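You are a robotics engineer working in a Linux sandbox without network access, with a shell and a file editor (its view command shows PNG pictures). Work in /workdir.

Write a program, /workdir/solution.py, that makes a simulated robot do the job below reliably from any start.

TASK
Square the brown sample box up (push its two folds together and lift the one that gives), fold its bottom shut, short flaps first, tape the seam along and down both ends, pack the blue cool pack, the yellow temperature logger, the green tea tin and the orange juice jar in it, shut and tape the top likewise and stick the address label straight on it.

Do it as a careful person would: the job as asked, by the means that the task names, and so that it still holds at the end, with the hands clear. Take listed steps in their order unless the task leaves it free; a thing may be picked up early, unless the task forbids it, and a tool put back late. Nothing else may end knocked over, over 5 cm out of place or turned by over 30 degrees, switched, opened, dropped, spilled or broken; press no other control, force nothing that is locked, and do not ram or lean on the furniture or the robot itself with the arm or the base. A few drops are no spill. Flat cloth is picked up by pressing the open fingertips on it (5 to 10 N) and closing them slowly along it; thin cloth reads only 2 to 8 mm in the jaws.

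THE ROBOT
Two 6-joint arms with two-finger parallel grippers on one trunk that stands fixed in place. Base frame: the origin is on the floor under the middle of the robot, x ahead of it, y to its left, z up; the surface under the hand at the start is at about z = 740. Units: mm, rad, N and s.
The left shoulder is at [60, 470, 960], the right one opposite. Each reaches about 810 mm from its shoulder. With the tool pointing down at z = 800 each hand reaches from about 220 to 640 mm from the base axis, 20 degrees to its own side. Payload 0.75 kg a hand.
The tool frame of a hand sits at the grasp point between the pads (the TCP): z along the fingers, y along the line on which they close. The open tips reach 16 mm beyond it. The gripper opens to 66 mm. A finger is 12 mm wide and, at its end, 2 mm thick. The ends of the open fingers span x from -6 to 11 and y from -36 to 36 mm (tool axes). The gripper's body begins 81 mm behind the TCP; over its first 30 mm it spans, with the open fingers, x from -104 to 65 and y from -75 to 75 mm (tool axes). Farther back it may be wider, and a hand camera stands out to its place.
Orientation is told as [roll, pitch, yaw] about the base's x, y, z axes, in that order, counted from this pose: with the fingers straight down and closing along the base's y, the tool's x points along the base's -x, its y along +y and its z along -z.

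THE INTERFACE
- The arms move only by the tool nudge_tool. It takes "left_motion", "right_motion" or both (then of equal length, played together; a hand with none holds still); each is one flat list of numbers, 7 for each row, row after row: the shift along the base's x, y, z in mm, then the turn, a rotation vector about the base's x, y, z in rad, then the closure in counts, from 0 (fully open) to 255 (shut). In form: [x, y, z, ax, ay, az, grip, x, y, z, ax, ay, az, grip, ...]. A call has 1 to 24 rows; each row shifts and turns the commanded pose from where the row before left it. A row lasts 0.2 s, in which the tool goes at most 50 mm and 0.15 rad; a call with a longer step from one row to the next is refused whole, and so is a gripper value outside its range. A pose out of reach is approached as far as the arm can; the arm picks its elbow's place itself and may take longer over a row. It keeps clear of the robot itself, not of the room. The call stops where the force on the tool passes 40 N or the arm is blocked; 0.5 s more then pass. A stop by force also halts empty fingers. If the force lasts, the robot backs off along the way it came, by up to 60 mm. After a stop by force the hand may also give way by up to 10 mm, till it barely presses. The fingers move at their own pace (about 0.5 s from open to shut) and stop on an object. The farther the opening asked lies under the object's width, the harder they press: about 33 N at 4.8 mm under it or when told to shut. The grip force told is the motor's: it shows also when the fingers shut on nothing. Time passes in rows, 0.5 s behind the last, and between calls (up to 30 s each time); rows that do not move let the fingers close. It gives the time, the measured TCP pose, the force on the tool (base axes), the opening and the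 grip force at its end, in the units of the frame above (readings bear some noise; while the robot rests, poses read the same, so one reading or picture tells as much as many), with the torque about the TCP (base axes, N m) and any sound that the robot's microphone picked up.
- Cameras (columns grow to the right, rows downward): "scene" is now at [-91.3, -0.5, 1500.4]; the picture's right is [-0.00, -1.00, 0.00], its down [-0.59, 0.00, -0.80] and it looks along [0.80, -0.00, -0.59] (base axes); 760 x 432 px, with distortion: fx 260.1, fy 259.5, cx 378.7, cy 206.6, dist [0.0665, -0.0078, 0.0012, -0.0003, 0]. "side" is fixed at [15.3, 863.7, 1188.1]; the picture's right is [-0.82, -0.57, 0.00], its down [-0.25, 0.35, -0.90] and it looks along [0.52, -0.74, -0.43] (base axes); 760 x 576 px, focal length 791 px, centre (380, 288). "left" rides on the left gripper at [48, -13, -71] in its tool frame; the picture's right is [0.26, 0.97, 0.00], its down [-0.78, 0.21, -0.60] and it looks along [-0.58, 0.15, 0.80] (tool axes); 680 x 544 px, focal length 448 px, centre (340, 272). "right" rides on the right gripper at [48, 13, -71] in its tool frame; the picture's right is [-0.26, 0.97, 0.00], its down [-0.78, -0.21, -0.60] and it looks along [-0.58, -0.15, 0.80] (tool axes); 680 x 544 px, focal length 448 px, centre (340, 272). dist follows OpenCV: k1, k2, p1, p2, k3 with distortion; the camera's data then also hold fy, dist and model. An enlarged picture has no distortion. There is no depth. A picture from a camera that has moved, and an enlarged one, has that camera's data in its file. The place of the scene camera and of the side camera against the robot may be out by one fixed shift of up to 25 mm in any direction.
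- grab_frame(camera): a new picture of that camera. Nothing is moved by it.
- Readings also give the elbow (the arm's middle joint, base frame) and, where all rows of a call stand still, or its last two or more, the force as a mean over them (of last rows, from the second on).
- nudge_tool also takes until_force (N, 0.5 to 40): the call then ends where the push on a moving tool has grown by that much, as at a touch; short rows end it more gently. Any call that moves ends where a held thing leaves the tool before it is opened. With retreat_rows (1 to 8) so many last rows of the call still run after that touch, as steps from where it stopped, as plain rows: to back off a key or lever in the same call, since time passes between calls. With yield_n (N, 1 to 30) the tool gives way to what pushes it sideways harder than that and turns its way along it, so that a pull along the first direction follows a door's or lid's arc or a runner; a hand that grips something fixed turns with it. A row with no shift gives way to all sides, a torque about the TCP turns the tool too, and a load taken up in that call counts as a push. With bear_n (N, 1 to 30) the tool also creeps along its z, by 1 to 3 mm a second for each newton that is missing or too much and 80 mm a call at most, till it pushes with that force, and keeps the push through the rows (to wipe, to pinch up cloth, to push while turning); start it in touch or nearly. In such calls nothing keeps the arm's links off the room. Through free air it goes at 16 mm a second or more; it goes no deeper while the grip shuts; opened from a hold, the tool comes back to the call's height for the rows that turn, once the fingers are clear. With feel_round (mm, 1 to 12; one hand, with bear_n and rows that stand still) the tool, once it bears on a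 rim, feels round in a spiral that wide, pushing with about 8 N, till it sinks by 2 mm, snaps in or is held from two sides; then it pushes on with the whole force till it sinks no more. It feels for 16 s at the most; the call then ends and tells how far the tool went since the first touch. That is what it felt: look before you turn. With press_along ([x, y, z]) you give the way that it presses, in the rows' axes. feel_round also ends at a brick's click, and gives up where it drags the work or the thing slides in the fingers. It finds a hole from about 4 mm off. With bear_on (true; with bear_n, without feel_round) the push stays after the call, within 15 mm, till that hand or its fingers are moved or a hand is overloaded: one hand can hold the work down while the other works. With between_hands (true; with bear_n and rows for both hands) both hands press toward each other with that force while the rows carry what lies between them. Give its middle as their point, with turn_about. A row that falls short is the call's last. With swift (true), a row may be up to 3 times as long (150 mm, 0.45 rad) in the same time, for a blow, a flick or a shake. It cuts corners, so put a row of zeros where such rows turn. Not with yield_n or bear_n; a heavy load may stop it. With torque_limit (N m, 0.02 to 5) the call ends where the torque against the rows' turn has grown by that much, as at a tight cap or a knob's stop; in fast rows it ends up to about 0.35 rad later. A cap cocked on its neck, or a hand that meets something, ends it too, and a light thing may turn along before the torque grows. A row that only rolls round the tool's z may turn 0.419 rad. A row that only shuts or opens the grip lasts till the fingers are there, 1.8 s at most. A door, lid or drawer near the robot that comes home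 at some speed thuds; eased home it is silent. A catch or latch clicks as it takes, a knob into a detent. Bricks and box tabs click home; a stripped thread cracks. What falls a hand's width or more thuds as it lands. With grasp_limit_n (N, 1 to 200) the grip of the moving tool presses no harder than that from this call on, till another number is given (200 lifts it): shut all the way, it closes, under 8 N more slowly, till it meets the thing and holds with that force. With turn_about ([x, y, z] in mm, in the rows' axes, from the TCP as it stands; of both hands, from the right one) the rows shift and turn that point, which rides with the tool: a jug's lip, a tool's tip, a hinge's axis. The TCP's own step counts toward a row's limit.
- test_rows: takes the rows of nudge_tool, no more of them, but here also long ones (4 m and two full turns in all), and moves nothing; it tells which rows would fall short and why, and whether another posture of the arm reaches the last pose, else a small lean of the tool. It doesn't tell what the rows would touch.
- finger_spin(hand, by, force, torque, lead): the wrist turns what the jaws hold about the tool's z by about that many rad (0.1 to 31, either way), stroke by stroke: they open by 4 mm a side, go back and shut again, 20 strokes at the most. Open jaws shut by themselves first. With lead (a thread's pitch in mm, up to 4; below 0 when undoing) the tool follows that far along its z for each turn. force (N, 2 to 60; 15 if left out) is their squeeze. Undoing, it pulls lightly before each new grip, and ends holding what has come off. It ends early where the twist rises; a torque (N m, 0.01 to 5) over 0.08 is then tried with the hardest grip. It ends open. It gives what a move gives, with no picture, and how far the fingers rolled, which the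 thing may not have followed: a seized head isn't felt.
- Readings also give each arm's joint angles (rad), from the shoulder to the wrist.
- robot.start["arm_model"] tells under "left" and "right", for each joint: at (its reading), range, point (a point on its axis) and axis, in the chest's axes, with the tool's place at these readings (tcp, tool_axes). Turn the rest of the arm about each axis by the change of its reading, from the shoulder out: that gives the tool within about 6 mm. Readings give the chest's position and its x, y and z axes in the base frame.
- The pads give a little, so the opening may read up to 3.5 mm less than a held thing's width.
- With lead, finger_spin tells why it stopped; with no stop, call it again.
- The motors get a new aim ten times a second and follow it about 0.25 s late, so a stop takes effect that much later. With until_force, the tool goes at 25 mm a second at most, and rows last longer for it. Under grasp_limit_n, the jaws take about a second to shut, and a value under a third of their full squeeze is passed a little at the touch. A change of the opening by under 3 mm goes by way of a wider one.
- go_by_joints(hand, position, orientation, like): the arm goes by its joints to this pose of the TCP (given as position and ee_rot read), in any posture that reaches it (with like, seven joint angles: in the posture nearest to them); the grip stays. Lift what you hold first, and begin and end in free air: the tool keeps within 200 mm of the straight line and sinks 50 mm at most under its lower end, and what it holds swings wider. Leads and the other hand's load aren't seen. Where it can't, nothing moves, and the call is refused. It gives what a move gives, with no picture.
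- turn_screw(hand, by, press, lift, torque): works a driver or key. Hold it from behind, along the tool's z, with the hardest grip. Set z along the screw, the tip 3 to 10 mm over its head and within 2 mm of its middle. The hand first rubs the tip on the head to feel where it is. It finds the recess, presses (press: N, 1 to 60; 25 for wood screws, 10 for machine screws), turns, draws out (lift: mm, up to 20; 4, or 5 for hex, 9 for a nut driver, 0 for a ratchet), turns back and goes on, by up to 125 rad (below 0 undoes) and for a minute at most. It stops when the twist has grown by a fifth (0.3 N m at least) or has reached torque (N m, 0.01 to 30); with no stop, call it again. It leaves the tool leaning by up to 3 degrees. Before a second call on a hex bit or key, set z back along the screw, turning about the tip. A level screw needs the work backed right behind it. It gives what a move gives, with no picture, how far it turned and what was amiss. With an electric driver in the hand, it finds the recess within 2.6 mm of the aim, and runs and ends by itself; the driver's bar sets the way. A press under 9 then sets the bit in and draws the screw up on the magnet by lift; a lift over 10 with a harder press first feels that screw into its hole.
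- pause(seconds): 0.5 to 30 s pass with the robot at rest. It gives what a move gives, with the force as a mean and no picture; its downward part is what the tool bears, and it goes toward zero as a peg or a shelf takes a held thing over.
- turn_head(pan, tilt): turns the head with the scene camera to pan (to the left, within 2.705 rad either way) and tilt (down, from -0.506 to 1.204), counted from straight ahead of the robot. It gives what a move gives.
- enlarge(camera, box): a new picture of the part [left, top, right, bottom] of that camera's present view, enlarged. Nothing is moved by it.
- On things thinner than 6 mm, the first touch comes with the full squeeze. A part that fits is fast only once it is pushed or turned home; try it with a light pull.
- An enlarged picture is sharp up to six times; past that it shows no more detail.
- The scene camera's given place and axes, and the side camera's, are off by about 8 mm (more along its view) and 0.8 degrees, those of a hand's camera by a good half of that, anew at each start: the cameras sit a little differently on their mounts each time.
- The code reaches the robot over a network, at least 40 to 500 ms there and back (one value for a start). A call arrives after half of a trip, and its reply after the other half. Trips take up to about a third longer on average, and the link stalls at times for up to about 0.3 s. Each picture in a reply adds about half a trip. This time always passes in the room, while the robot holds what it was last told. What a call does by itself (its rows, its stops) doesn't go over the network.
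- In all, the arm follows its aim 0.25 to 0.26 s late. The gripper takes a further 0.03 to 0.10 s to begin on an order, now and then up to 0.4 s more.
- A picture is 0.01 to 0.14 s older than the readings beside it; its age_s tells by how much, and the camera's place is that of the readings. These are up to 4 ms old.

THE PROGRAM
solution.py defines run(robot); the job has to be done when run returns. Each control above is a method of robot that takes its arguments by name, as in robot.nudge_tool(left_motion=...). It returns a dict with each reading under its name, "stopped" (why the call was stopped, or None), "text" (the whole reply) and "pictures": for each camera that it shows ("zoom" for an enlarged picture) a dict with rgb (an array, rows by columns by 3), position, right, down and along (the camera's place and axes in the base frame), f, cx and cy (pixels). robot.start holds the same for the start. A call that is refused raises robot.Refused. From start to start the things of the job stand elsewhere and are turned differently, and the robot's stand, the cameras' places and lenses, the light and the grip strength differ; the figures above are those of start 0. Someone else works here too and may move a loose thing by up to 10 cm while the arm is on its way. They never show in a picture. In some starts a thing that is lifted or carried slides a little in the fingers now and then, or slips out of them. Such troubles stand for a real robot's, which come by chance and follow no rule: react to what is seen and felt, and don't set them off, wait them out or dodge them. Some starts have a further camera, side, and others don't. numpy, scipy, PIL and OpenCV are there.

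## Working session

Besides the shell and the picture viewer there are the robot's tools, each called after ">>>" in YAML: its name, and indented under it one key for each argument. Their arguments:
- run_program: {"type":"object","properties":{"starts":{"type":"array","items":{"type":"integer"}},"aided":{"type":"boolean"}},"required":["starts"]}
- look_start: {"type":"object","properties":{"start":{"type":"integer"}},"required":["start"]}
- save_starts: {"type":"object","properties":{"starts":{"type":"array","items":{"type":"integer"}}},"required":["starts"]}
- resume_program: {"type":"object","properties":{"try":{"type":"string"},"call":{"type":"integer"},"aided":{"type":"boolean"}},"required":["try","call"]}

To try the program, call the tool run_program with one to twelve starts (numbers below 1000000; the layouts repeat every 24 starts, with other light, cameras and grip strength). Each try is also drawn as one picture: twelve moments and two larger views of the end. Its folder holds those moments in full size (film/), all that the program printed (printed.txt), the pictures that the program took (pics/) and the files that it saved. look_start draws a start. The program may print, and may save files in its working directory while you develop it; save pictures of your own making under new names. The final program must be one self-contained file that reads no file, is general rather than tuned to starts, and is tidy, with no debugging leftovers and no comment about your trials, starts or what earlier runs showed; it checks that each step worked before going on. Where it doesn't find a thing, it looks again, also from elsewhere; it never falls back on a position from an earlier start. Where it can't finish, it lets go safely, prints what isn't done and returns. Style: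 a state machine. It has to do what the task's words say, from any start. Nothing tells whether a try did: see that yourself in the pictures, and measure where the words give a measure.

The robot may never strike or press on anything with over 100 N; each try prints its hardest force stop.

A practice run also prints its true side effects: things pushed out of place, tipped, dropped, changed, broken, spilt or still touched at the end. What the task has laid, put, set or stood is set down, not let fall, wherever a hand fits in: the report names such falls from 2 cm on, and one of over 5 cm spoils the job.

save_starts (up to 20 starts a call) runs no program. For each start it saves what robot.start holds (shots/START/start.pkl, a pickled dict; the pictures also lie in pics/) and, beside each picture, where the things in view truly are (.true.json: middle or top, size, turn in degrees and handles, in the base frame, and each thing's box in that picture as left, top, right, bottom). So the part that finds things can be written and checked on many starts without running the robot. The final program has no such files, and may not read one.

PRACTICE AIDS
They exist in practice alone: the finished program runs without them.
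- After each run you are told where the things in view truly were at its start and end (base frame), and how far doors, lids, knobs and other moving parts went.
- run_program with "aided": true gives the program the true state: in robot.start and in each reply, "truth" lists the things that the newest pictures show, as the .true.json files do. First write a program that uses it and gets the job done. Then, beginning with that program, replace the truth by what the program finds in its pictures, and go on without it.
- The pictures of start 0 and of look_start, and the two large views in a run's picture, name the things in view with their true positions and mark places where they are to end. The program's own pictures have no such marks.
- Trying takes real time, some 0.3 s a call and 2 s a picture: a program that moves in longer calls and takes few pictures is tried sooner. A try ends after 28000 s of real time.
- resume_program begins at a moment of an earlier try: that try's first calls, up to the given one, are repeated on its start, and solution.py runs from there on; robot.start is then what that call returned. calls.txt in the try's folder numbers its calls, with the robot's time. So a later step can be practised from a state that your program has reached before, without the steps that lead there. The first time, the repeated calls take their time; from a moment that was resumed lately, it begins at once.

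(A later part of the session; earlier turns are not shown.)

View /workdir/runs/087_start3600/film.png

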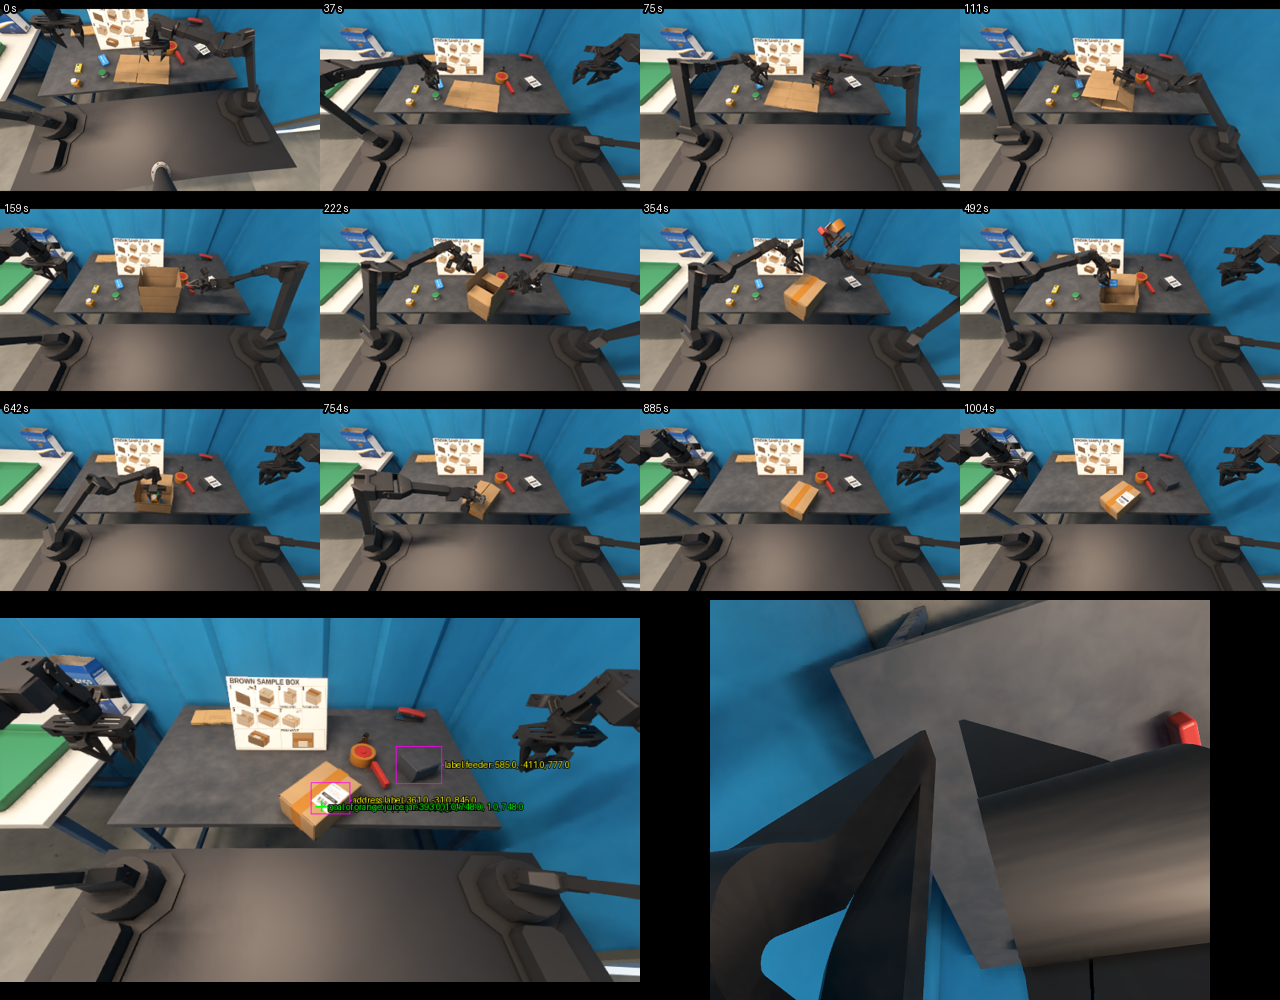

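```bash
cd /workdir && fs=""; for d in runs/087_start*; do fs="$fs $(ls $d/pics/*_zoom.png | tail -1)"; done; python3 mont.py /tmp/m1.png 4 400 $fs; cat src/60_job.py | sed -n 1,330p
```

```text
# ---------------------------------------------------------------- looking, taking and carrying

class Bench:
    """What is known of the things on the table, and the handling that several steps of the job share."""

    def __init__(self, robot):
        self.rig = Rig(robot)
        self.left, self.right = self.arms = self.rig.arms
        self.box, self.gun, self.label, self.goods = Box(), TapeGun(), Label(), goods()
        self.loose = [*self.goods, self.gun, self.label]
        self.signs = []
        self.held = None
        self.packed = 0             # so many of the goods are in the box
        self.table_edge = 0.0       # the table reaches at least as near as this

    def neighbours(self, but=None):
        return [block for thing in self.loose if thing is not but and thing.frame is not None for block in thing.blocks()] + self.signs

    def clearance(self, poses, blocks):
        """How far a hand at these poses stays from some blocks."""
        centres = np.vstack([place(T, HAND_BALLS[:, :3]) for T in poses])
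        radii = np.tile(HAND_BALLS[:, 3], len(poses))
        return min(((block.distance(centres) - radii).min() for block in blocks), default=100.0)

    def masked(self, view, thing):
        """Marks where the other things are in a picture, so that they are not taken for this one."""
        mask = np.zeros(view.rgb.shape[:2], np.uint8)
        for other in (self.box, self.gun, self.goods[-1]):
            if other is not thing and other in (self.box, *self.loose) and other.frame is not None:
                for part in other.parts(other.shape):
                    points = place(inverse(view.pose) @ other.frame, part)
                    if points[:, 2].min() > 20:
                        paint(mask, view.pixels(points), 1)
        view.shaded = cv2.dilate(mask, np.ones((5, 5), np.uint8)) > 0
        return view

    def close_up(self, points, margin=35):
        return self.rig.head_view(np.vstack([points + margin * way for way in (X, Y, -X, -Y)]))

    def search_views(self):
        """Pictures of the table: from the head, again with the hands out of the way, then from the hands."""
        yield table_view(self.rig)
        self.hands_away()
        yield table_view(self.rig)
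        for arm in self.idle_arms():
            for x, y in ((330, 330), (290, 580), (440, 470), (380, 170)):
                self.swing({arm: shift(x, arm.sign * y, 1060) @ DOWN})
                yield self.rig.hand_view(arm)
            self.swing({arm: rest_pose(arm)})

    def glance(self, thing, arm=None):
        """Measures a thing near where it was, with a hand's camera or else the head's; gives whether it is there."""
        if arm and self.accept(thing, thing.track(self.masked(self.rig.hand_view(arm), thing))):
            return True
        return self.accept(thing, thing.track(self.masked(self.close_up(thing.points()), thing)))

    def search(self, thing):
        for view in self.search_views():
            if self.accept(thing, thing.spot(self.masked(view, thing))):
                self.glance(thing)
                return
        raise Trouble("I cannot find the " + thing.name)

    def see(self, thing):
        if thing.frame is None or not self.glance(thing):
            self.search(thing)

    def finds_in_place(self, thing, goals, arm=None):
        """Brings hands to their goals and measures a thing again; gives whether it has stayed where it was."""
        before = thing.frame
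        self.swing(goals)
        if not self.glance(thing, arm):
            self.search(thing)
            self.swing(goals)
        return thing.off(before) < 15

    @staticmethod
    def accept(thing, fit):
        agreement, frame, shape = fit
        if agreement > thing.enough:
            thing.shape = shape
            thing.frame = on_table(*frame[:2, 3], wrap(heading(frame[:, 0]) - 10, thing.period) + 10)
        return agreement > thing.enough

    def look_from(self, arm, eyes, target):
        """A picture of a place by a hand's camera, from that one of the points which the arm reaches best."""
        paths = [[aim(eye, target - eye, X + Y) @ turn(Z, roll) @ turn(X, -10) @ inverse(arm.mount)]
                 for eye in eyes for roll in range(0, 360, 30)]
        self.swing({arm: max(paths, key=lambda path: arm.ease(path)[0] - 0.05 * path[0][2, 2])})
        return self.rig.hand_view(arm)

    def swing(self, goals):
        self.rig.obstacles = self.signs + ([] if self.box.frame is None else self.box.blocks())
        self.rig.swing(goals)

    def idle_arms(self):
        return [arm for arm in self.arms if not arm.push.any()]

    def hands_away(self):
        self.swing({arm: rest_pose(arm) for arm in self.idle_arms()})

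    def press_next(self, T, force):
        """Lifts the left fingertips off the box and presses them on another place of it."""
        self.left.push = np.zeros(3)
        self.rig.move({self.left: [raised(self.left.goal, 25), raised(T, 21), T]}, speed=70)
        self.rig.press({self.left: -force * Z})

    def approach(self, path_for, arms=None):
        """Brings hands to the starts of their paths, and lays these out anew from where the box then stands."""
        def paths():
            return {arm: path_for(arm.sign) for arm in arms or self.arms}

        for _ in range(3):
            if self.finds_in_place(self.box, paths()):
                return paths()
        raise Trouble("the box does not stay where I saw it")

    def follow(self, paths, first, last=None, **options):
        self.rig.move({arm: path[first:last] for arm, path in paths.items()}, **options)

    def carry(self, course, station, opening=24):
        """Takes the box by its end walls between both hands, along a course to a station."""
        def path_for(sign):
            holds = course(self.box, sign, station)
            (first, before), (last, after) = [(B @ shift(0, sign * 22, 0) @ hold, B @ shift(0, sign * 40, 0) @ hold)
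                                              for B, hold in (holds[0], holds[-1])]
            return [raised(before, 60), first, *(B @ hold for B, hold in holds), last, raised(after, 60)]

        def inward(i):
            line = unit(place(paths[self.right][i], TIP) - place(paths[self.left][i], TIP))
            return {arm: arm.sign * 8.5 * line for arm in self.arms}

        self.left.opening = self.right.opening = opening
        paths = self.approach(path_for)
        self.follow(paths, 1, 2, free=True)
        self.rig.settle(*self.arms, within=2.5)
        self.follow(paths, 2, 3, speed=40)
        self.rig.press(inward(2))
        for i in range(3, len(paths[self.left]) - 2):
            if np.linalg.norm(place(self.left.now, TIP) - place(self.right.now, TIP)) < 2 * END - 7:
                raise Trouble("the box is not between my hands")
            self.left.push, self.right.push = inward(i).values()
            self.follow(paths, i, i + 1, speed=80, rest=0)
        self.rig.press({arm: np.zeros(3) for arm in self.arms})
        self.box.frame = station
        self.follow(paths, -2, speed=70)

    def handiness(self, arm, thing, poses):
        """How well a hand gets at a thing along a path, the third pose of which is the grip."""
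        (ease, q), off_box = arm.ease(poses), self.clearance(finely(poses[:4]), Thing.blocks(self.box))
        bend = np.abs(arm.track(finely(poses), q)[:, 4]).min() if thing in self.goods else WRIST_BEND
        wants = [300 * (ease - 0.05), self.clearance(poses[1:3], self.neighbours(thing)) - 8, 2 * (off_box - 10), (off_box - 35) / 10,
                 BASE_PLATE.distance(place(poses[2], -150 * Z)) - 65, 130 * (bend - WRIST_BEND)]
        return ease + np.minimum(wants, 0).sum()

    def pick(self, arm, thing, seats, grips, width, opening, way_up=straight_up, then=()):
        """Grips a thing on the table. Of the ways it may be seated in the grips, the handiest is taken."""
        def path(frame, seat, grip):
            T = frame @ seat @ grip
            look = arm.within_reach(raised(T @ shift(20, 0, -70), 30))
            return [look, T @ shift(0, 0, -40), T, *way_up(T), *(later @ grip for later in then)]

        def handiest(frame):
            return max(((self.handiness(arm, thing, path(frame, seat, grip)) - 100 * (1 - seat[2, 2]) - rank * (thing is not self.label),
                         seat, grip) for seat in seats for rank, grip in enumerate(grips)), key=lambda option: option[0])

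        self.see(thing)
        for attempt in range(4):
            for _ in range(2):
                if thing in self.goods[:2] and handiest(thing.frame)[0] < -9:
                    self.draw_aside(arm, thing, lambda frame: handiest(frame)[0])
            _, seat, grip = handiest(thing.frame)
            arm.opening, frame = opening, thing.frame
            if not self.finds_in_place(thing, {arm: path(frame, seat, grip)}, arm):
                continue
            frame = thing.frame @ turn(Z, round(heading((inverse(thing.frame) @ frame)[:, 0]) / thing.period) * thing.period)
            look, before, there = path(frame, seat, grip)[:3]
            self.rig.move({arm: before}, free=True)
            self.rig.settle(arm, within=2.5)
            if attempt > 1 or thing.shows_in(self.masked(self.rig.hand_view(arm), thing)):
                break
            self.rig.move({arm: look}, free=True)
            (self.search if attempt else self.see)(thing)
        else:
            raise Trouble("the %s does not stay where I saw it" % thing.name)
        self.rig.move({arm: there}, speed=60)
        self.rig.jaws({arm: 0}, 5)
        if abs(arm.width - width) > 5:
            self.rig.jaws({arm: opening})
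            raise Trouble("I did not get hold of the " + thing.name)
        miss = step(np.eye(4), inverse(there) @ arm.now) * (1, 0, 1, 0, 1, 0)       # the jaws take up the rest
        self.held = Hold(arm, thing, grip @ stepped(np.eye(4), miss), way_up(there), width)
        if thing.way_home is None or not (thing.astray or thing.is_home()):
            thing.way_home = [T @ inverse(grip) for T in (there, *way_up(there))]
        self.loose.remove(thing)

    def draw_aside(self, arm, thing, merit):
        """Slides a flat thing that is hard to get at to a better place, with the fingertips on top of it."""
        def room_round(way):
            return min(block.distance(thing.points() + way).min() for block in self.neighbours(thing) + self.box.blocks())

        ways = [length * vec(cos(angle), sin(angle), 0) for length in (45, 90) for angle in range(0, 360, 30)]
        ways = [way for way in ways if min(room_round(way / 2), room_round(way)) > min(room_round(0) - 2, 12)
                and (thing.points() + way)[:, 0].min() > self.table_edge]
        if not ways:
            return
        way = max(ways, key=lambda way: merit(pose(way) @ thing.frame) - np.linalg.norm(way) / 100)
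        top = vec(*thing.frame[:2, 3], thing.points()[:, 2].max() + 3)
        outward = unit((top - arm.shoulder) * (1, 1, 0))
        touches = [tips(pose(top), (0, 0, 0), sin(lean) * outward - cos(lean) * Z, np.cross(Z, outward)) for lean in range(0, 56, 11)]
        paths = {arm: max(([raised(T, 80), raised(T, 20), T, pose(way) @ T, pose(way + 80 * Z) @ T] for T in touches),
                          key=lambda path: self.handiness(arm, thing, path))}
        arm.opening = 22
        self.swing(paths)
        self.follow(paths, 1, 2, free=True)
        self.follow(paths, 2, 3, speed=50)
        self.rig.press({arm: -4 * Z})
        self.follow(paths, 3, 4, speed=40)
        arm.push = np.zeros(3)
        self.follow(paths, 4)
        thing.frame = pose(way) @ thing.frame
        self.see(thing)

    def lift(self, weight, more_balls=()):
        hold = self.held
        balls = np.array([*((*part.mean(0), np.ptp(part, axis=0).max() / 2) for part in hold.thing.solids), *more_balls])
        balls[:, :3] = place(inverse(hold.grip), balls[:, :3])
        hold.arm.load, hold.arm.load_balls = (weight, balls[:len(hold.thing.solids), :3].mean(0)), balls
        self.rig.move({hold.arm: hold.way_up}, speed=80, rate=25)
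        hold.check()

    def see_gun_in_hand(self):
        """Measures how the gun sits in the fingers, in which it may have slid or swivelled; gives whether it is seen."""
        hold, arm, fits = self.held, self.held.arm, []
        guesses = [arm.now @ turn(Y, swivel) @ inverse(hold.first_grip) @ shift(slide, 0, 0) for swivel in (-4, -15, -27) for slide in (0, 25)]
        view = self.close_up(np.vstack([place(guess, np.vstack(self.gun.solids)) for guess in guesses]), 20)
        for guess in guesses:
            agreement, frame, _ = self.gun.handle.fit([view], guess, IN_HAND, (24, 14, 8, 4))
            more, frame, _ = self.gun.fit([view], frame, IN_HAND, (14, 8, 4))
            fits.append(((agreement + more) / 2, frame))
        agreement, frame = max(fits, key=lambda fit: fit[0])
        if agreement > 0.55:
            hold.grip = inverse(frame) @ arm.now
        return agreement > 0.55

    def set_down(self, T):
        """Lowers the hand to this pose, or till the held thing touches down just short of it, and lets the thing go."""
        hold, arm = self.held, self.held.arm
        try:
            self.rig.move({arm: raised(T, -1.5)}, speed=50, rate=25)
        except Trouble:
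            if np.linalg.norm((arm.now - T)[:3, 3]) > 22:
                raise
        hold.check()
        self.unload()
        self.rig.jaws({arm: min(arm.width + 14, OPENING)})
        self.rig.move({arm: T @ shift(0, 0, -35)}, speed=60)

    def unload(self):
        self.held = None
        for arm in self.arms:
            arm.load, arm.load_balls, arm.push_point = (0.0, np.zeros(3)), np.zeros((0, 4)), TIP

    def put_back(self):
        """Takes the held thing back the way it came."""
        arm, thing = self.held.arm, self.held.thing
        grip = pose(self.held.grip[:3, 3], self.held.first_grip[:3, :3])
        self.lower_home([pose(5 * unit((arm.shoulder - T[:3, 3]) * (1, 1, 0))) @ T @ grip for T in thing.way_home])

    def lower_home(self, way):
        """Sets the held thing down in its place, from which this way of the hand leads up."""
        arm, thing = self.held.arm, self.held.thing
        self.swing({arm: way[::-1]})
        self.rig.move({arm: way[:0:-1]}, speed=80, rate=25)
        self.set_down(way[0])
        thing.frame = thing.home
        self.mislay(thing)
        self.rig.move({arm: arm.within_reach(raised(way[0] @ shift(0, 0, -70), 30))})

    def lay_down(self):
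        """Lowers the held thing where it is till it touches, and lets it go."""
        arm = self.held.arm
        with suppress(Trouble):
            self.rig.move({arm: raised(arm.goal, TABLE + 30 - arm.goal[2, 3])}, speed=25, until_force=6)
        self.mislay(self.held.thing)
        self.unload()
        self.rig.jaws({arm: OPENING})
        self.rig.move({arm: arm.within_reach(raised(arm.goal, 170))}, speed=70)

    def mislay(self, thing):
        thing.astray = True
        if thing not in self.loose:
            self.loose.append(thing)

    def station(self, slanted=False):
        """A place for the upright box that both hands reach and that has room round it. For taping it stands aslant."""
        def merit(frame):
            free = min((block.distance(place(frame, 10 * Z)) for block in self.neighbours()), default=300)
            taping = gun_at(frame @ inverse(self.box.frame) @ self.box.top, *TAPING_COURSE[1]) @ GUN_GRIP
            wants = [free - 185, frame[0, 3] - self.table_edge - SIDE, slanted and self.clearance([taping], self.neighbours(self.gun)) / 2 - 6]
            return np.minimum(wants, 0).sum() - 0.3 * np.linalg.norm(frame[:2, 3] - best)

        packing = self.box.stage == "top" and self.packed < len(self.goods)
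        best = vec(366, 40) if packing else vec(356, -40) if slanted else vec(376, 10)
        return max((on_table(x, y, slanted * (57 + 0.08 * y)) for x in range(356, 397, 10) for y in range(-50, 51, 10)), key=merit)

    def bring_box(self, slack=22, slanted=False):
        """Sees to it that the upright box stands at its station."""
        for leeway in (1, 1, 1.3, 1.7, 2.2):
            self.see(self.box)
            station = self.station(slanted)
            off = inverse(station) @ self.box.frame
            if np.linalg.norm(off[:3, 3]) < slack * leeway and abs(heading(off[:, 0])) < (5 if slanted else 7) * leeway:
                return
            lag = self.packed * heading(off[:, 0]) / 50             # the filled box trails the hands that turn it
            self.carry(shifting, shift(2.5 * lag, 2 * lag, 0) @ station @ turn(Z, -1.25 * lag))
        raise Trouble("I cannot bring the box to its place")


class Hold:
    """A thing in a hand: the tool's pose in the thing's frame, and the hand's way up from where it took the thing."""

    def __init__(self, arm, thing, grip, way_up, width):
        self.arm, self.thing, self.way_up, self.width = arm, thing, way_up, width
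        self.grip = self.first_grip = grip

    def has_stayed(self, slide, swivel):
        """Whether the thing has moved in the fingers by less than so many mm and degrees."""
        change = step(self.first_grip, self.grip)
        return np.linalg.norm(change[:3]) < slide and np.degrees(np.linalg.norm(change[3:])) < swivel
```

View /tmp/m1.png

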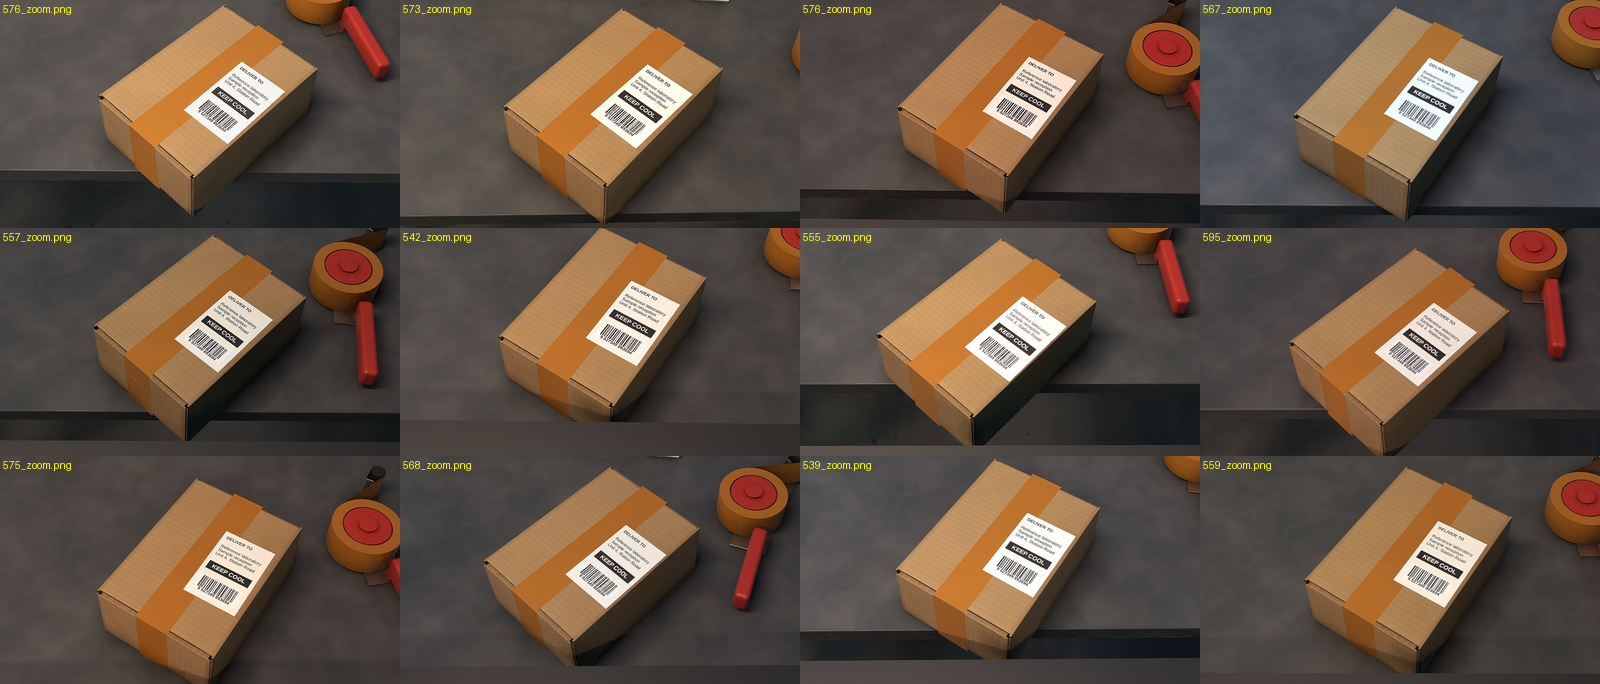

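```bash
cd /workdir && sed -n 330,971p src/60_job.py | head -c 29000
```

```text
        return np.linalg.norm(change[:3]) < slide and np.degrees(np.linalg.norm(change[3:])) < swivel

    def check(self):
        if self.arm.width < self.width - 8:
            raise Slip("the %s slipped out of my fingers" % self.thing.name)


# ---------------------------------------------------------------- the job

PACKING = (                     # place across the box, height over its floor, yaw; grip height and lean; width, weight
    (-5, 0, 90, 23, 20, 54, 1.4), (-5, 24, 90, 23, 20, 40, 0.6), (60, -3, 165, 26, 30, 54, 0.8), (-66, -3, 0, 33, 24, 44, 1.2))
TAPING_COURSE = ((-180, 20, 125), (-160, -40, 148), (-130, 4, 158), (-110, 12, 88), (0, 12, 80), (128, 12, 66), (137, 0, 0), (130, -38, 12))
GUN_WEIGHT, GUN_NOSE = 4.3, (*ROLLER - 15 * X, 35)
LABEL_PLACE = shift(-45, 0, TOP) @ turn(Z, -90)
STEPS = ("square the box up", "shut and tape its bottom", *("pack the " + thing.name for thing in goods()),
         "shut and tape its top", "stick the label on straight")
FALLBACK = {                    # where the job is taken up after trouble in a state, if not in the same one
    "square_up": "check_stance", "stand_up": "check_stance", "fold_long_flaps": "fold_short_flaps",
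    **dict.fromkeys(("take_gun", "check_gun", "tape", "topple_gun", "fetch_gun"), "return_gun"),
    "check_tape": "hold_shut", "turn_over": "check_turned", "pack": "check_packed", "check_packed": "set_upright",
    "set_upright": "check_packed", "lay_label": "check_label", "check_label": "take_label", "finish": "done"}
MOST_TRIES = defaultdict(lambda: 7, dict.fromkeys(("hold_shut", "take_gun", "check_gun", "return_gun", "check_tape"), 16))


class Job(Bench):
    """The state machine: each state is a method that gives the name of the next."""

    def __init__(self, robot):
        super().__init__(robot)
        self.state = "survey"
        self.to_do = list(STEPS)
        self.visits = Counter()
        self.site = None            # where the box is to lie once it is square
        self.lean = 0               # how far the gun leans on the seam, so that the wrist stays bent

    def survey(self):
        self.hands_away()
        self.rig.face_table()
        flat = next((flat for flat in map(spot_flat_box, self.search_views()) if flat is not None), None)
        if flat is None:
            raise Trouble("I cannot find the flat box")
        self.box.frame = calibrate(self.rig, flat) @ shift(0, WIDTH / 2, 0)
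        view = table_view(self.rig)
        self.signs = spot_signs(view)
        for thing in self.loose[::-1]:
            if not self.accept(thing, thing.spot(self.masked(view, thing))):
                self.see(thing)
        self.table_edge = min(self.box.points()[:, 0].min() + 15, *(thing.points()[:, 0].min() for thing in self.loose))
        return "make_room"

    def squaring_merit(self, frame):
        """How well both hands get at the flat box if it lies in this frame."""
        box = Box()
        box.frame, box.shape = frame @ shift(0, -SLIDE, 0), vec(86, 0, 0, 0, 0)
        merits = [2 * (19 - abs(heading(frame[:, 0])))]
        for arm in self.arms:
            poses = [on_fold(frame, arm.sign, 2, 5), on_fold(frame, arm.sign, 42), on_fold(box.frame, arm.sign, 90)]
            poses += [raised(poses[0], 100), raised(box.centre @ shift(0, arm.sign * 40, 0) @ on_end(arm.sign, 0, 60, 28), 80)]
            poses += [on_fold(box.frame, -1, angle) for angle in (108, 132) if arm is self.right]
            merits += [self.clearance(poses, self.neighbours()) - 3, 2 * (self.clearance(poses, [BASE_PLATE]) - 8),
                       poses[0][0, 3] - self.table_edge - 60,
                       min(590 - np.linalg.norm(place(T, -HAND * Z) - arm.shoulder) for T in poses)]
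        return np.minimum(merits, 0).sum()

    def make_room(self):
        """Slides the flat box to where there is room for the fingers beside its folds."""
        def room_round(frame):
            return min(block.distance(place(frame, outline)).min() for block in self.neighbours())

        self.box.shape[0], self.box.play[0] = 2, 0
        self.see(self.box)
        start, outline = self.box.frame, flat_box_edges(False).points[::3] - WIDTH / 2 * Y
        middle, yaw = place(start, (0, -WIDTH / 2, 0)), heading(start[:, 0])
        least, best = min(room_round(start) - 2, 5), (self.squaring_merit(start) + 3, None)
        for x, y, angle in itertools.product(range(-120, 61, 20), range(-50, 51, 10), (0, -yaw / 3, -yaw * 2 / 3, -6, 6)):
            effort, frame = 0.03 * np.hypot(x, y) + 0.1 * abs(angle), shift(x, y, 0) @ turn(Z, angle, middle) @ start
            if -effort > best[0] and place(frame, outline)[:, 0].min() > min(190, self.table_edge - 20) and min(map(room_round, between(start, frame, 3))) > least:
                best = max(best, (self.squaring_merit(frame) - effort, frame), key=lambda pair: pair[0])
        if best[1] is not None:
            self.left.opening = self.right.opening = 50
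            paths = self.approach(lambda sign: [on_flat_box(self.box.frame, sign, 100), on_flat_box(self.box.frame, sign),
                                                on_flat_box(best[1], sign), on_flat_box(best[1], sign, 100)])
            self.follow(paths, 1, 2, speed=80)
            self.rig.press({arm: -4 * Z for arm in self.arms})
            self.follow(paths, 2, 3, speed=50, rate=15)
            self.rig.press({arm: np.zeros(3) for arm in self.arms})
            self.follow(paths, 3)
            self.box.frame = best[1]
            self.see(self.box)
        self.site = self.box.frame @ shift(0, -SLIDE, 0)
        return "square_up"

    def open_corners(self, angle, force, down, speed, over=0.0, slide=0.0):
        """Lifts the right fold till the corners stand at this angle, while both hands push the folds together."""
        box, along = self.box, self.box.frame[:3, 1]
        self.left.push = -force * along - down * Z
        self.right.push = force * along - min(angle / 10, 3) * Z
        count = int(abs(angle - box.shape[0]) / 3) + 1
        stops = [(box.frame @ shift(0, -way, 0), corner) for way, corner in np.linspace((0, box.shape[0]), (slide, angle), count + 1)[1:]]
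        self.rig.move({arm: [raised(on_fold(frame, arm.sign, corner), over * (arm is self.right)) for frame, corner in stops]
                       for arm in self.arms}, speed=speed)
        box.frame, box.shape[0] = stops[-1]

    def take_folds(self, over=0.0):
        """Sets the fingertips against both folds of the lying box, the right one so much higher."""
        box = self.box
        back = 5 + box.shape[0] / 6
        paths = self.approach(lambda sign: [raised(on_fold(box.frame, sign, box.shape[0], back), height) for height in (100, 14, 0)])
        self.follow(paths, 1, 2, speed=70, free=True)
        self.rig.settle(*self.arms, within=2.5)
        self.left.push = -3 * Z
        self.rig.move({arm: raised(path[2], over * (arm is self.right)) for arm, path in paths.items()}, speed=30)
        box.frame = box.frame @ shift(0, back, 0)
        self.rig.move({self.right: raised(on_fold(box.frame, -1, box.shape[0], -2), over)}, speed=30)
        return paths

    def open_flat_box(self):
        """Squeezes the flat box and lifts its right fold, till that gives."""
        def span():
            return np.linalg.norm(place(left.now, TIP) - place(right.now, (4, -33, 8)))

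        box, left, right = self.box, self.left, self.right
        for over in (0, 0, 8, 0, 6, 0, 10, 0):        # pushing level with the fold loosens a box that stays flat
            paths = self.take_folds(over)
            self.rig.press({left: -19 * box.frame[:3, 1] - 4 * Z, right: 20 * box.frame[:3, 1] - 1.5 * Z})
            flat = span()
            self.open_corners(12, 20, 4, 15, over)
            self.open_corners(30, 12, 2, 25, over)
            if span() < flat - 4 and not over:
                return
            self.open_corners(2, 3, 2, 40, over)
            left.push = right.push = np.zeros(3)
            self.rig.move({arm: path[::-1] for arm, path in paths.items()}, speed=70)
        raise Trouble("the box stays flat")

    def square_up(self):
        box, rig, left, right = self.box, self.rig, self.left, self.right
        left.opening = right.opening = OPENING
        if box.shape[0] < 20:
            box.shape[0] = 2
            self.open_flat_box()
        else:
            self.take_folds()
        box.play[0] = 20
        self.open_corners(max(45, box.shape[0]), 4, 0, 50)
        self.open_corners(95, 2.5, 0, 50, slide=max(place(inverse(self.site), box.frame[:3, 3])[1], 0))
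        right.push = -3 * Z
        rig.move({right: raised(right.goal, -5)}, rest=2)
        left.push = np.zeros(3)
        rig.move({left: [pose(box.frame[:3, 1:3] @ way) @ left.goal for way in ((25, 25), (100, 100), (180, 160))]}, speed=80)
        rig.move({right: [on_fold(box.frame, -1, angle) for angle in range(104, 137, 4)]}, speed=60)
        rig.call("pause", seconds=6.5)              # held past square, the creases take a set
        right.push = np.zeros(3)
        rig.move({right: [on_right_wall(box.frame, angle) for angle in range(130, 75, -3)]}, speed=45)
        rig.move({right: [raised(on_right_wall(box.frame @ shift(0, -25, 0), 76), height) for height in (10, 70)]})
        box.shape[0] = 88
        self.see(box)
        if box.shape[0] < 73:
            raise Trouble("the box sprang back to %.0f degrees" % box.shape[0])
        return "stand_up"

    def stand_up(self):
        self.carry(standing_up, self.station(), 50)
        self.box.stage, self.box.shape, self.box.play = "bottom", vec(88, 0, 0, 0, 0), vec(10, 0, 0, 0, 0)
        return "check_stance"

    def check_stance(self):
        """Sees whether the open box lies flat, lies square or stands, and goes on from there."""
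        box, fits = self.box, []
        self.hands_away()
        view = self.masked(self.close_up(box.points(), 150), box)
        for box.stage in ("lying", "bottom"):
            box.shape, box.play = vec(88, 0, 0, 0, 0), vec(10 if box.stage == "bottom" else 20, 0, 0, 0, 0)
            fits.append((box.spot(view), box.stage, box.play))
        fit, box.stage, box.play = max(fits, key=lambda stance: stance[0][0])
        if not self.accept(box, fit):
            self.search(box)
        if box.stage == "bottom":
            self.to_do.pop(0)
            return "fold_short_flaps"
        return "stand_up" if box.shape[0] > 73 else "square_up" if box.shape[0] > 20 else "make_room"

    def fold_short_flaps(self):
        """Folds them far past level, so that they lie level once they have sprung back."""
        box = self.box
        self.bring_box(40)
        self.left.opening = self.right.opening = 20
        paths = self.approach(lambda sign: [raised(on_short_flap(box.centre, sign, -35), 50)]
                              + [on_short_flap(box.centre, sign, angle) for angle in range(-20, 171, 10)])
        self.follow(paths, 1, 2, free=True)
        self.follow(paths, 2, speed=70)
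        self.rig.move({arm: path[:11:-1] + [raised(path[10], 100)] for arm, path in paths.items()})
        box.shape[3:], box.play[3:] = 88, 0
        return "fold_long_flaps"

    def fold_long_flaps(self):
        box = self.box
        self.bring_box(slanted=True)
        view = self.masked(self.close_up(box.points(), 60), box)
        if max(box.stands_out(view, flap, 0) for flap in (3, 4)) > 0.7 and self.tries() < 3:
            raise Trouble("a short flap still stands up")
        self.left.opening = self.right.opening = 0
        angles = np.linspace(box.shape[1:3].min() - 18, 90, 14)
        paths = self.approach(lambda sign: [raised(on_long_flap(box.centre, sign, angles[0] - 20), 60)]
                              + [on_long_flap(box.centre, sign, angle) for angle in angles])
        self.follow(paths, 1, 2, free=True)
        for first, last in ((2, 10), (10, None)):
            self.follow(paths, first, last, speed=60)
            if max(np.linalg.norm(arm.trail()) for arm in self.arms) > 32:
                raise Trouble("a long flap does not go down")
        self.rig.press({arm: -7 * Z for arm in self.arms})
        self.left.push = self.right.push = np.zeros(3)
        self.rig.move({arm: path[:7:-1] + [raised(path[6], 70)] for arm, path in paths.items()}, speed=70)
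        box.shape[1:3], box.play[1:3] = 47, 20
        return "hold_shut"

    def hold_shut(self):
        box, left = self.box, self.left
        left.opening, box.shape[1:3] = OPENING, np.minimum(box.shape[1:3], 62)
        self.swing({self.right: rest_pose(self.right)})
        paths = self.approach(lambda sign: [astride_seam(box.top, height) for height in (110, 80, 4)], [left])
        self.follow(paths, 1, 2, free=True)
        self.rig.settle(left)
        self.follow(paths, 2, speed=50)
        self.rig.press({left: -14 * Z})
        self.rig.press({left: -np.interp(np.linalg.norm(left.force), (26, 34), (14, 11)) * Z})      # well under the force stop
        box.shape[:], box.play[:] = 90, 0
        view = self.masked(self.close_up(box.points()), box)
        fit = box.track(view)
        if abs(left.trail()[2]) > 14 or not (fit[0] > 0.65 and self.accept(box, fit) or box.shows_in(view)):
            raise Trouble("the flaps are not shut under my hand")
        box.play[1:3] = 25
        return "take_gun"

    def lift_gun(self, then=()):
        def way_up(T):
            return max((on_edge(T, aside) for aside in (0, 10, 20, 30)),
                       key=lambda way: min(self.clearance([way[0], *between(*way[:2], 3)], self.neighbours(self.gun)), 14))

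        if not self.held:
            seats = [turn(X, lean, GUN_GRIP[:3, 3]) for lean in range(0, 19, 2)]
            self.pick(self.right, self.gun, seats, [GUN_GRIP @ turn(Y, tilt) for tilt in (0, 5, 10)], 22, 50, way_up, then)
            self.lift(GUN_WEIGHT, [GUN_NOSE])

    def take_gun(self):
        self.lift_gun([gun_at(self.box.top, *stop) for stop in TAPING_COURSE])
        return "check_gun"

    def check_gun(self):
        def course(grip, lean=0):
            return [gun_at(self.box.top, *stop, lean) @ grip for stop in TAPING_COURSE]

        def keeps_wrist_bent(lean):
            track = self.right.track(finely(course(self.held.grip, lean)), self.right.aim_joints)
            return np.abs(track[:, 4]).min() > 0.2 and np.abs(track[:, 3]).max() < JOINT_HIGH[3]

        self.swing({self.right: course(self.held.first_grip)})
        self.held.check()
        sits_well = self.see_gun_in_hand() and self.held.has_stayed(14, 16 if self.tries() % 3 == 1 else 22)
        self.lean = next(filter(keeps_wrist_bent, range(0, 18, 2)), 18)
        if sits_well and self.lean < 14 or self.tries() % 3 == 0:
            return "tape"
        self.put_back()
        return "take_gun"

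    def roller(self, drooping=False):
        """Where the gun's roller is: along the seam and over it. A nose that is held back or droops pries the jaws apart."""
        grip, angle = self.held.grip, np.interp(self.right.width - self.held.width, (0.3, 0.7, 1.5, 4), (0, 4, 7, 14))
        twisted = turn(Z, -angle if drooping else angle, grip[:3, 3])
        return place(inverse(self.box.top) @ self.right.now @ inverse(grip) @ twisted, ROLLER)[::2]

    def roll(self, *stops, push=(0, 0), **options):
        """Leads the roller through stops (along the seam, over it, the handle's slope), pushing along and up."""
        self.right.push = self.box.top[:3, ::2] @ push
        self.rig.move({self.right: [gun_at(self.box.top, *stop, self.lean) @ self.held.grip for stop in stops]}, **options)
        self.held.check()
        if self.right.width > self.held.width + 5.5:
            raise Trouble("the tape gun is caught and pries my fingers open")

    def roll_on(self, stop, way, mark, **options):
        """Leads the roller to a stop and on along a way, till it has got to a mark in spite of what holds it back."""
        stop = np.array(stop, float)
        for _ in range(5):
            self.roll(stop, speed=40, **options)
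            short = (mark - self.roller(drooping=stop[2] < 45)) @ way
            if short < 0:
                return stop
            stop[:2] += vec(*way) * (short + 3)
        raise Trouble("the tape gun is caught")

    def first_slope(self):
        """How flat the handle can lie at the far wall, where a sign may stand behind it or a thing under the hand."""
        def has_room(slope):
            gun = gun_at(self.box.top, -160, -40, slope)
            return (all(sign.distance(place(gun, (-108, 0, 30))) > 35 for sign in self.signs)
                    and self.clearance([gun @ self.held.grip], self.neighbours()) > 0)

        return next(filter(has_room, range(148, 124, -2)), 124)

    def last_slope(self):
        """How flat the handle can lie at the near wall, where the robot keeps the hand off its plate."""
        def height_of_hand(slope):
            q = self.right.joints_for(gun_at(self.box.top, OFF_END, -42, slope) @ self.held.grip, self.right.aim_joints)
            return place(self.right.command_for(q, 0), -95 * Z)[2]

        return next((slope for slope in range(6, 30) if height_of_hand(slope) > 934), 30)

    def tape(self):
        box, rig, left, right = self.box, self.rig, self.left, self.right
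        right.push_point = place(inverse(self.held.grip), ROLLER)
        box.frame = box.frame @ shift((4, 0, -4)[self.tries() % 3], 0, 0)       # a further strip is aimed a little aside
        for slope in range(self.first_slope(), 115, -8):
            self.roll((-160, -40, slope), free=True)
            if right.trail()[2] < 12:
                break
        rig.settle(right, within=2.5)
        self.held.width = right.width
        self.roll((-OFF_END, -40, slope), speed=40)
        rig.press({right: 7 * box.top[:3, 0]})
        height = self.roll_on((3 - OFF_END, 0, slope + 10), (0, 1), -12, push=(7, 0))[1]
        self.roll((-OFF_END, max(height, 28), slope - 8), (-OFF_END, 28, 105), speed=50)
        along = self.roll_on((-103, 28, 88), (1, 0), -111)[0]
        self.roll((along, 12, 85), push=(0, -5), speed=30)
        self.roll((-70, 12, 85), push=(1, -5), speed=50)
        self.roll((-15, 12, 80), push=(1, -5), speed=50)
        self.held.grip = shift(14 - self.roller()[1], 0, 0) @ self.held.grip    # the box's top tells where the roller is
        left.push = np.zeros(3)
        rig.move({left: [raised(left.goal, 40), shift(0, 80, 110) @ left.goal]}, speed=80)
        beside = beside_seam(box.top, -10, 68, 14)
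        self.swing({left: [left.within_reach(raised(beside, 46)), beside]})
        rig.move({left: beside}, speed=50)
        rig.press({left: -12 * Z})
        self.roll((95, 12, 66), push=(0, -5), speed=40)
        self.press_next(beside_seam(box.top, -45, 34, 34), 12)      # lest the push on the near wall turn the box
        self.roll_on((128, 12, 66), (1, 0), 113, push=(0, -5))
        slope = self.last_slope()
        height = self.roll_on((OFF_END + 5, 12, slope - 10), (0, -1), -13, free=True)[1]
        self.roll((OFF_END - 1, height, slope - 10), speed=30)
        force, hold = 7, 14
        if box.stage == "bottom":       # the empty box slides easily, and a roller that has met the wall already pushes
            force, hold = np.interp(right.trail() @ box.top[:3, 0], (2, 9), (7, 4.7)), 17
        rig.press({right: -force * box.top[:3, 0], left: 3 * box.top[:3, 0] - hold * Z})
        self.roll((OFF_END - 5, height - 30, slope), push=(-force, 0), speed=40)
        self.roll((OFF_END - 3, height - 30, 58), push=(-4, 0))
        self.roll((OFF_END + 25, -25, 58), (175, 60, 65), (150, 100, 75), speed=70)
        left.push = np.zeros(3)
        rig.move({left: shift(0, 40, 90) @ left.goal})
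        return "return_gun"

    def return_gun(self):
        """Puts the gun back, and sees whether it lies as it did."""
        gun = self.gun
        if self.held:
            self.put_back()
        self.hands_away()
        self.box.shape[1:3] = 70
        self.see(self.box)
        if gun.astray and self.tries() % 5:
            self.see(gun)
            gun.astray = not gun.is_home()
            if gun.astray:
                return "topple_gun" if gun.shape[0] % 180 else "fetch_gun"
        return "check_tape"

    def topple_gun(self):
        """Tips the gun that stands on edge over on its plate, with a rising stroke against the top of its roll."""
        gun, right = self.gun, self.right
        top = place(gun.frame @ gun.seat(gun.shape), ROLL) + 32 * Z
        outward = unit((top - right.shoulder) * (1, 1, 0))
        path = [tips(pose(top), gun.frame[:3, 1:3] @ way, outward - 2 * Z, np.cross(Z, outward))
                for way in ((-65, 80), (-65, -19), (25, 26), (15, 80))]
        right.opening = 0
        self.swing({right: path})
        self.follow({right: path}, 1, speed=50)
        return "return_gun"

    def fetch_gun(self):
        """Lifts the gun by its tail till it hangs, whichever side was up, and lays it down over its nose in its place."""
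        gun, right = self.gun, self.right
        grip = tail_grip(180 - gun.shape[0])
        self.pick(right, gun, [gun.seat(gun.shape)], [grip, grip @ HALF_TURN], 22, 50, lambda T: [right.within_reach(raised(T, 380))])
        rolled = inverse(grip) @ self.held.grip
        self.held.grip = tail_grip(70 if gun.shape[0] else 100) @ rolled
        self.lift(GUN_WEIGHT, [GUN_NOSE])
        way = [gun.home @ turn(Y, dip, 195 * X) @ tail_grip(180 - 1.55 * dip) @ rolled for dip in range(0, 71, 14)]
        gun.shape = vec(0)
        self.lower_home(way + [right.within_reach(raised(way[-1], 100))])
        return "return_gun"

    def taped_along(self):
        """Sees at which places the seam on top, and then the near end wall, are taped."""
        view = self.close_up(self.box.points())
        return (tape_contrast(view, self.box.top, range(-110, 111, 20)) > 0.15,
                tape_contrast(view, self.box.end_wall(0), (12, 31, 50)) > 0.15)

    def check_tape(self):
        """The tape is to run all along the seam and well down both ends."""
        box = self.box
        if self.taped_along()[0].mean() < 0.5:
            raise Trouble("the seam is not taped")
        box.shape[:], box.play[:] = 90, 0
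        self.see(box)
        seam, near = self.taped_along()
        eyes = place(box.top, [(-270, 130, 100), (-230, 150, 100), (-260, 70, 120)])
        far = tape_contrast(self.look_from(self.right, eyes, place(box.end_wall(180), 25 * X)), box.end_wall(180), (12, 31, 50)) > 0.15
        self.hands_away()
        depth = 3 if self.tries("tape") < 4 else 2
        if not all([*seam, *near[:depth], *far[:depth]]):
            raise Trouble("the tape has gaps")
        self.to_do.pop(0)
        return "turn_over" if box.stage == "bottom" else "take_label"

    def turn_over(self):
        self.bring_box()
        self.carry(turning_over, self.station())
        return "check_turned"

    def check_turned(self):
        self.hands_away()
        self.see(self.box)
        if self.taped_along()[0].mean() > 0.7:
            return "turn_over"
        self.box.stage, self.box.shape, self.box.play = "top", vec(90, 0, 0, 0, 0), vec(4, 5, 5, 5, 5)
        self.see(self.box)
        return "spread_flaps"

    def spread_flaps(self):
        """Bends the long flaps outward to let the hand in."""
        box = self.box
        self.bring_box(60)
        self.left.opening = self.right.opening = 0
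        paths = self.approach(lambda sign: [raised(inside_long_flap(box.centre, sign, 10), 70)]
                              + [inside_long_flap(box.centre, sign, angle) for angle in range(10, -81, -10)])
        self.follow(paths, 1, 2, free=True)
        self.follow(paths, 2, speed=60)
        self.rig.move({arm: path[:2:-1] + path[:1] for arm, path in paths.items()}, speed=90)
        box.shape[1:3], box.play[1:3] = -30, 20
        self.hands_away()
        self.see(box)
        return "pack" if box.stage == "top" and self.packed < len(self.goods) else "fold_short_flaps"

    def pack(self):
        box, left = self.box, self.left
        thing, (across, height, yaw, *how, width, weight) = self.goods[self.packed], PACKING[self.packed]

        def spot(over=0.0, spread=1.0):
            return box.centre @ shift(across * spread, 0, FLOOR + height + over) @ turn(Z, yaw)

        def sinks(over, spread):
            self.rig.move({left: spot(over, spread) @ grip}, speed=50)
            return left.now[2, 3] < left.goal[2, 3] + 8

        if left.ease([spot(over) @ item_grip(*how) for over in (130, -5)])[0] < 0.1:
            self.bring_box(15)
            self.hands_away()
        self.pick(left, thing, [turn(Z, angle) for angle in range(0, 360, thing.period)], [item_grip(*how)], width, OPENING)
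        self.lift(weight)
        grip = self.held.grip
        self.approach(lambda sign: [shift(0, 70, 0) @ spot(195 - height) @ grip, spot() @ grip], [left])
        above = spot(75, 0.85) @ grip
        self.rig.move({left: [shift(0, 15, 55) @ above, above]}, free=True)
        self.rig.settle(left)
        for spread in (1, 1.08, 1.16):
            self.rig.move({left: [raised(left.goal, max(spot(55)[2, 3] - (left.goal @ inverse(grip))[2, 3], 0)), spot(55, spread) @ grip]}, speed=50)
            if sinks(28, spread) and sinks(10, spread):
                break
        else:
            raise Trouble("the %s does not go down into the box" % thing.name)
        self.set_down(spot(0, spread) @ grip)
        self.rig.move({left: [shift(0, 15, 100) @ left.goal, shift(0, 70, 180) @ left.goal]})
        return "check_packed"

    def check_packed(self):
        thing, centre = self.goods[self.packed], self.box.centre
        self.left.opening = OPENING
        views = (self.look_from(self.left, place(centre, [(x, y, 300) for y in (30, 70)]), place(centre, (x, 0, FLOOR))) for x in (0, -50, 50))
        if not any(areas_in_box(view, centre)[self.packed] > 300 for view in views):
            self.mislay(thing)
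            raise Trouble("the %s is not in the box" % thing.name)
        self.loose = [other for other in self.loose if other is not thing]
        self.packed += 1
        self.to_do.pop(0)
        return "pack" if self.packed < len(self.goods) else "fold_short_flaps"

    def set_upright(self):
        """Stands a vessel up that has fallen over. One that cannot be gripped from its top is first laid another way round."""
        def merit(frame):
            poses = [frame @ grip for grip in [held.grip] + ([] if from_top else grips[:1])]
            return min(self.handiness(left, thing, [raised(T, 110), T @ shift(0, 0, -40), T]) for T in poses)

        left, thing, (*_, width, weight) = self.left, self.goods[self.packed], PACKING[self.packed]
        self.see(thing)
        if len(thing.stances()) > 1:
            views = self.close_up(thing.points()), self.look_from(left, thing.frame[:3, 3] + [(0, 70, 290), (-80, 70, 280)], thing.frame[:3, 3])
            self.accept(thing, thing.spot(*(self.masked(view, thing) for view in views)))
            self.hands_away()
        if not thing.shape.any():
            return "pack"
        grips = [shift(4, 0, 0) @ item_grip(28, lean) @ turn(Z, roll)
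                 for lean, roll in ((38, 180), (53, 0), (85, 0), (85, 180), (120, 0), (135, 180))]
        thing.way_home = None
        self.pick(left, thing, [thing.seat(thing.shape)], grips, width, OPENING)
        self.lift(weight)
        held, from_top = self.held, self.held.grip[2, 2] < -0.4
        homes = [other.home for other in self.goods if other.way_home]
        home = max((on_table(*T[:2, 3], yaw) @ (np.eye(4) if from_top else thing.seat(thing.shape))
                    for T in homes for yaw in range(0, 360, 30)), key=merit)
        thing.way_home, thing.shape = [home, *straight_up(home)], thing.shape * (not from_top)
        self.put_back()
        thing.way_home = None
        self.hands_away()
        return "set_upright"

    def label_spot(self, height=0.0):
        """Where the label is aimed: it lands a little short and turned."""
        return self.box.centre @ LABEL_PLACE @ shift(2, 6, height) @ turn(Z, 2)

    def on_label(self, x, y, height):
        return tips(self.label_spot() @ shift(x, y, height) @ turn(Z, 20), (0, 0, 0), (0, -cos(52), -sin(52)), X)

    def take_label(self):
        label = self.label
        if heading(self.box.frame[:, 0]) > 57:          # the right wrist would be straight over the box
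            self.carry(shifting, on_table(*self.box.frame[:2, 3], 46))
            self.hands_away()
        self.pick(self.right, label, [np.eye(4)], [label_grip(bearing) for bearing in (45, 60, 75, 90)], 4, 44,
                  then=[self.label_spot(over - LABEL_HEIGHT) for over in (110, 0)])
        self.rig.move({self.right: [label.frame @ shift(-back, 0, up) @ self.held.grip for back, up in ((15, 15), (30, 130))]}, speed=50)
        return "lay_label"

    def label_askew(self):
        """How far the hanging label has turned
```

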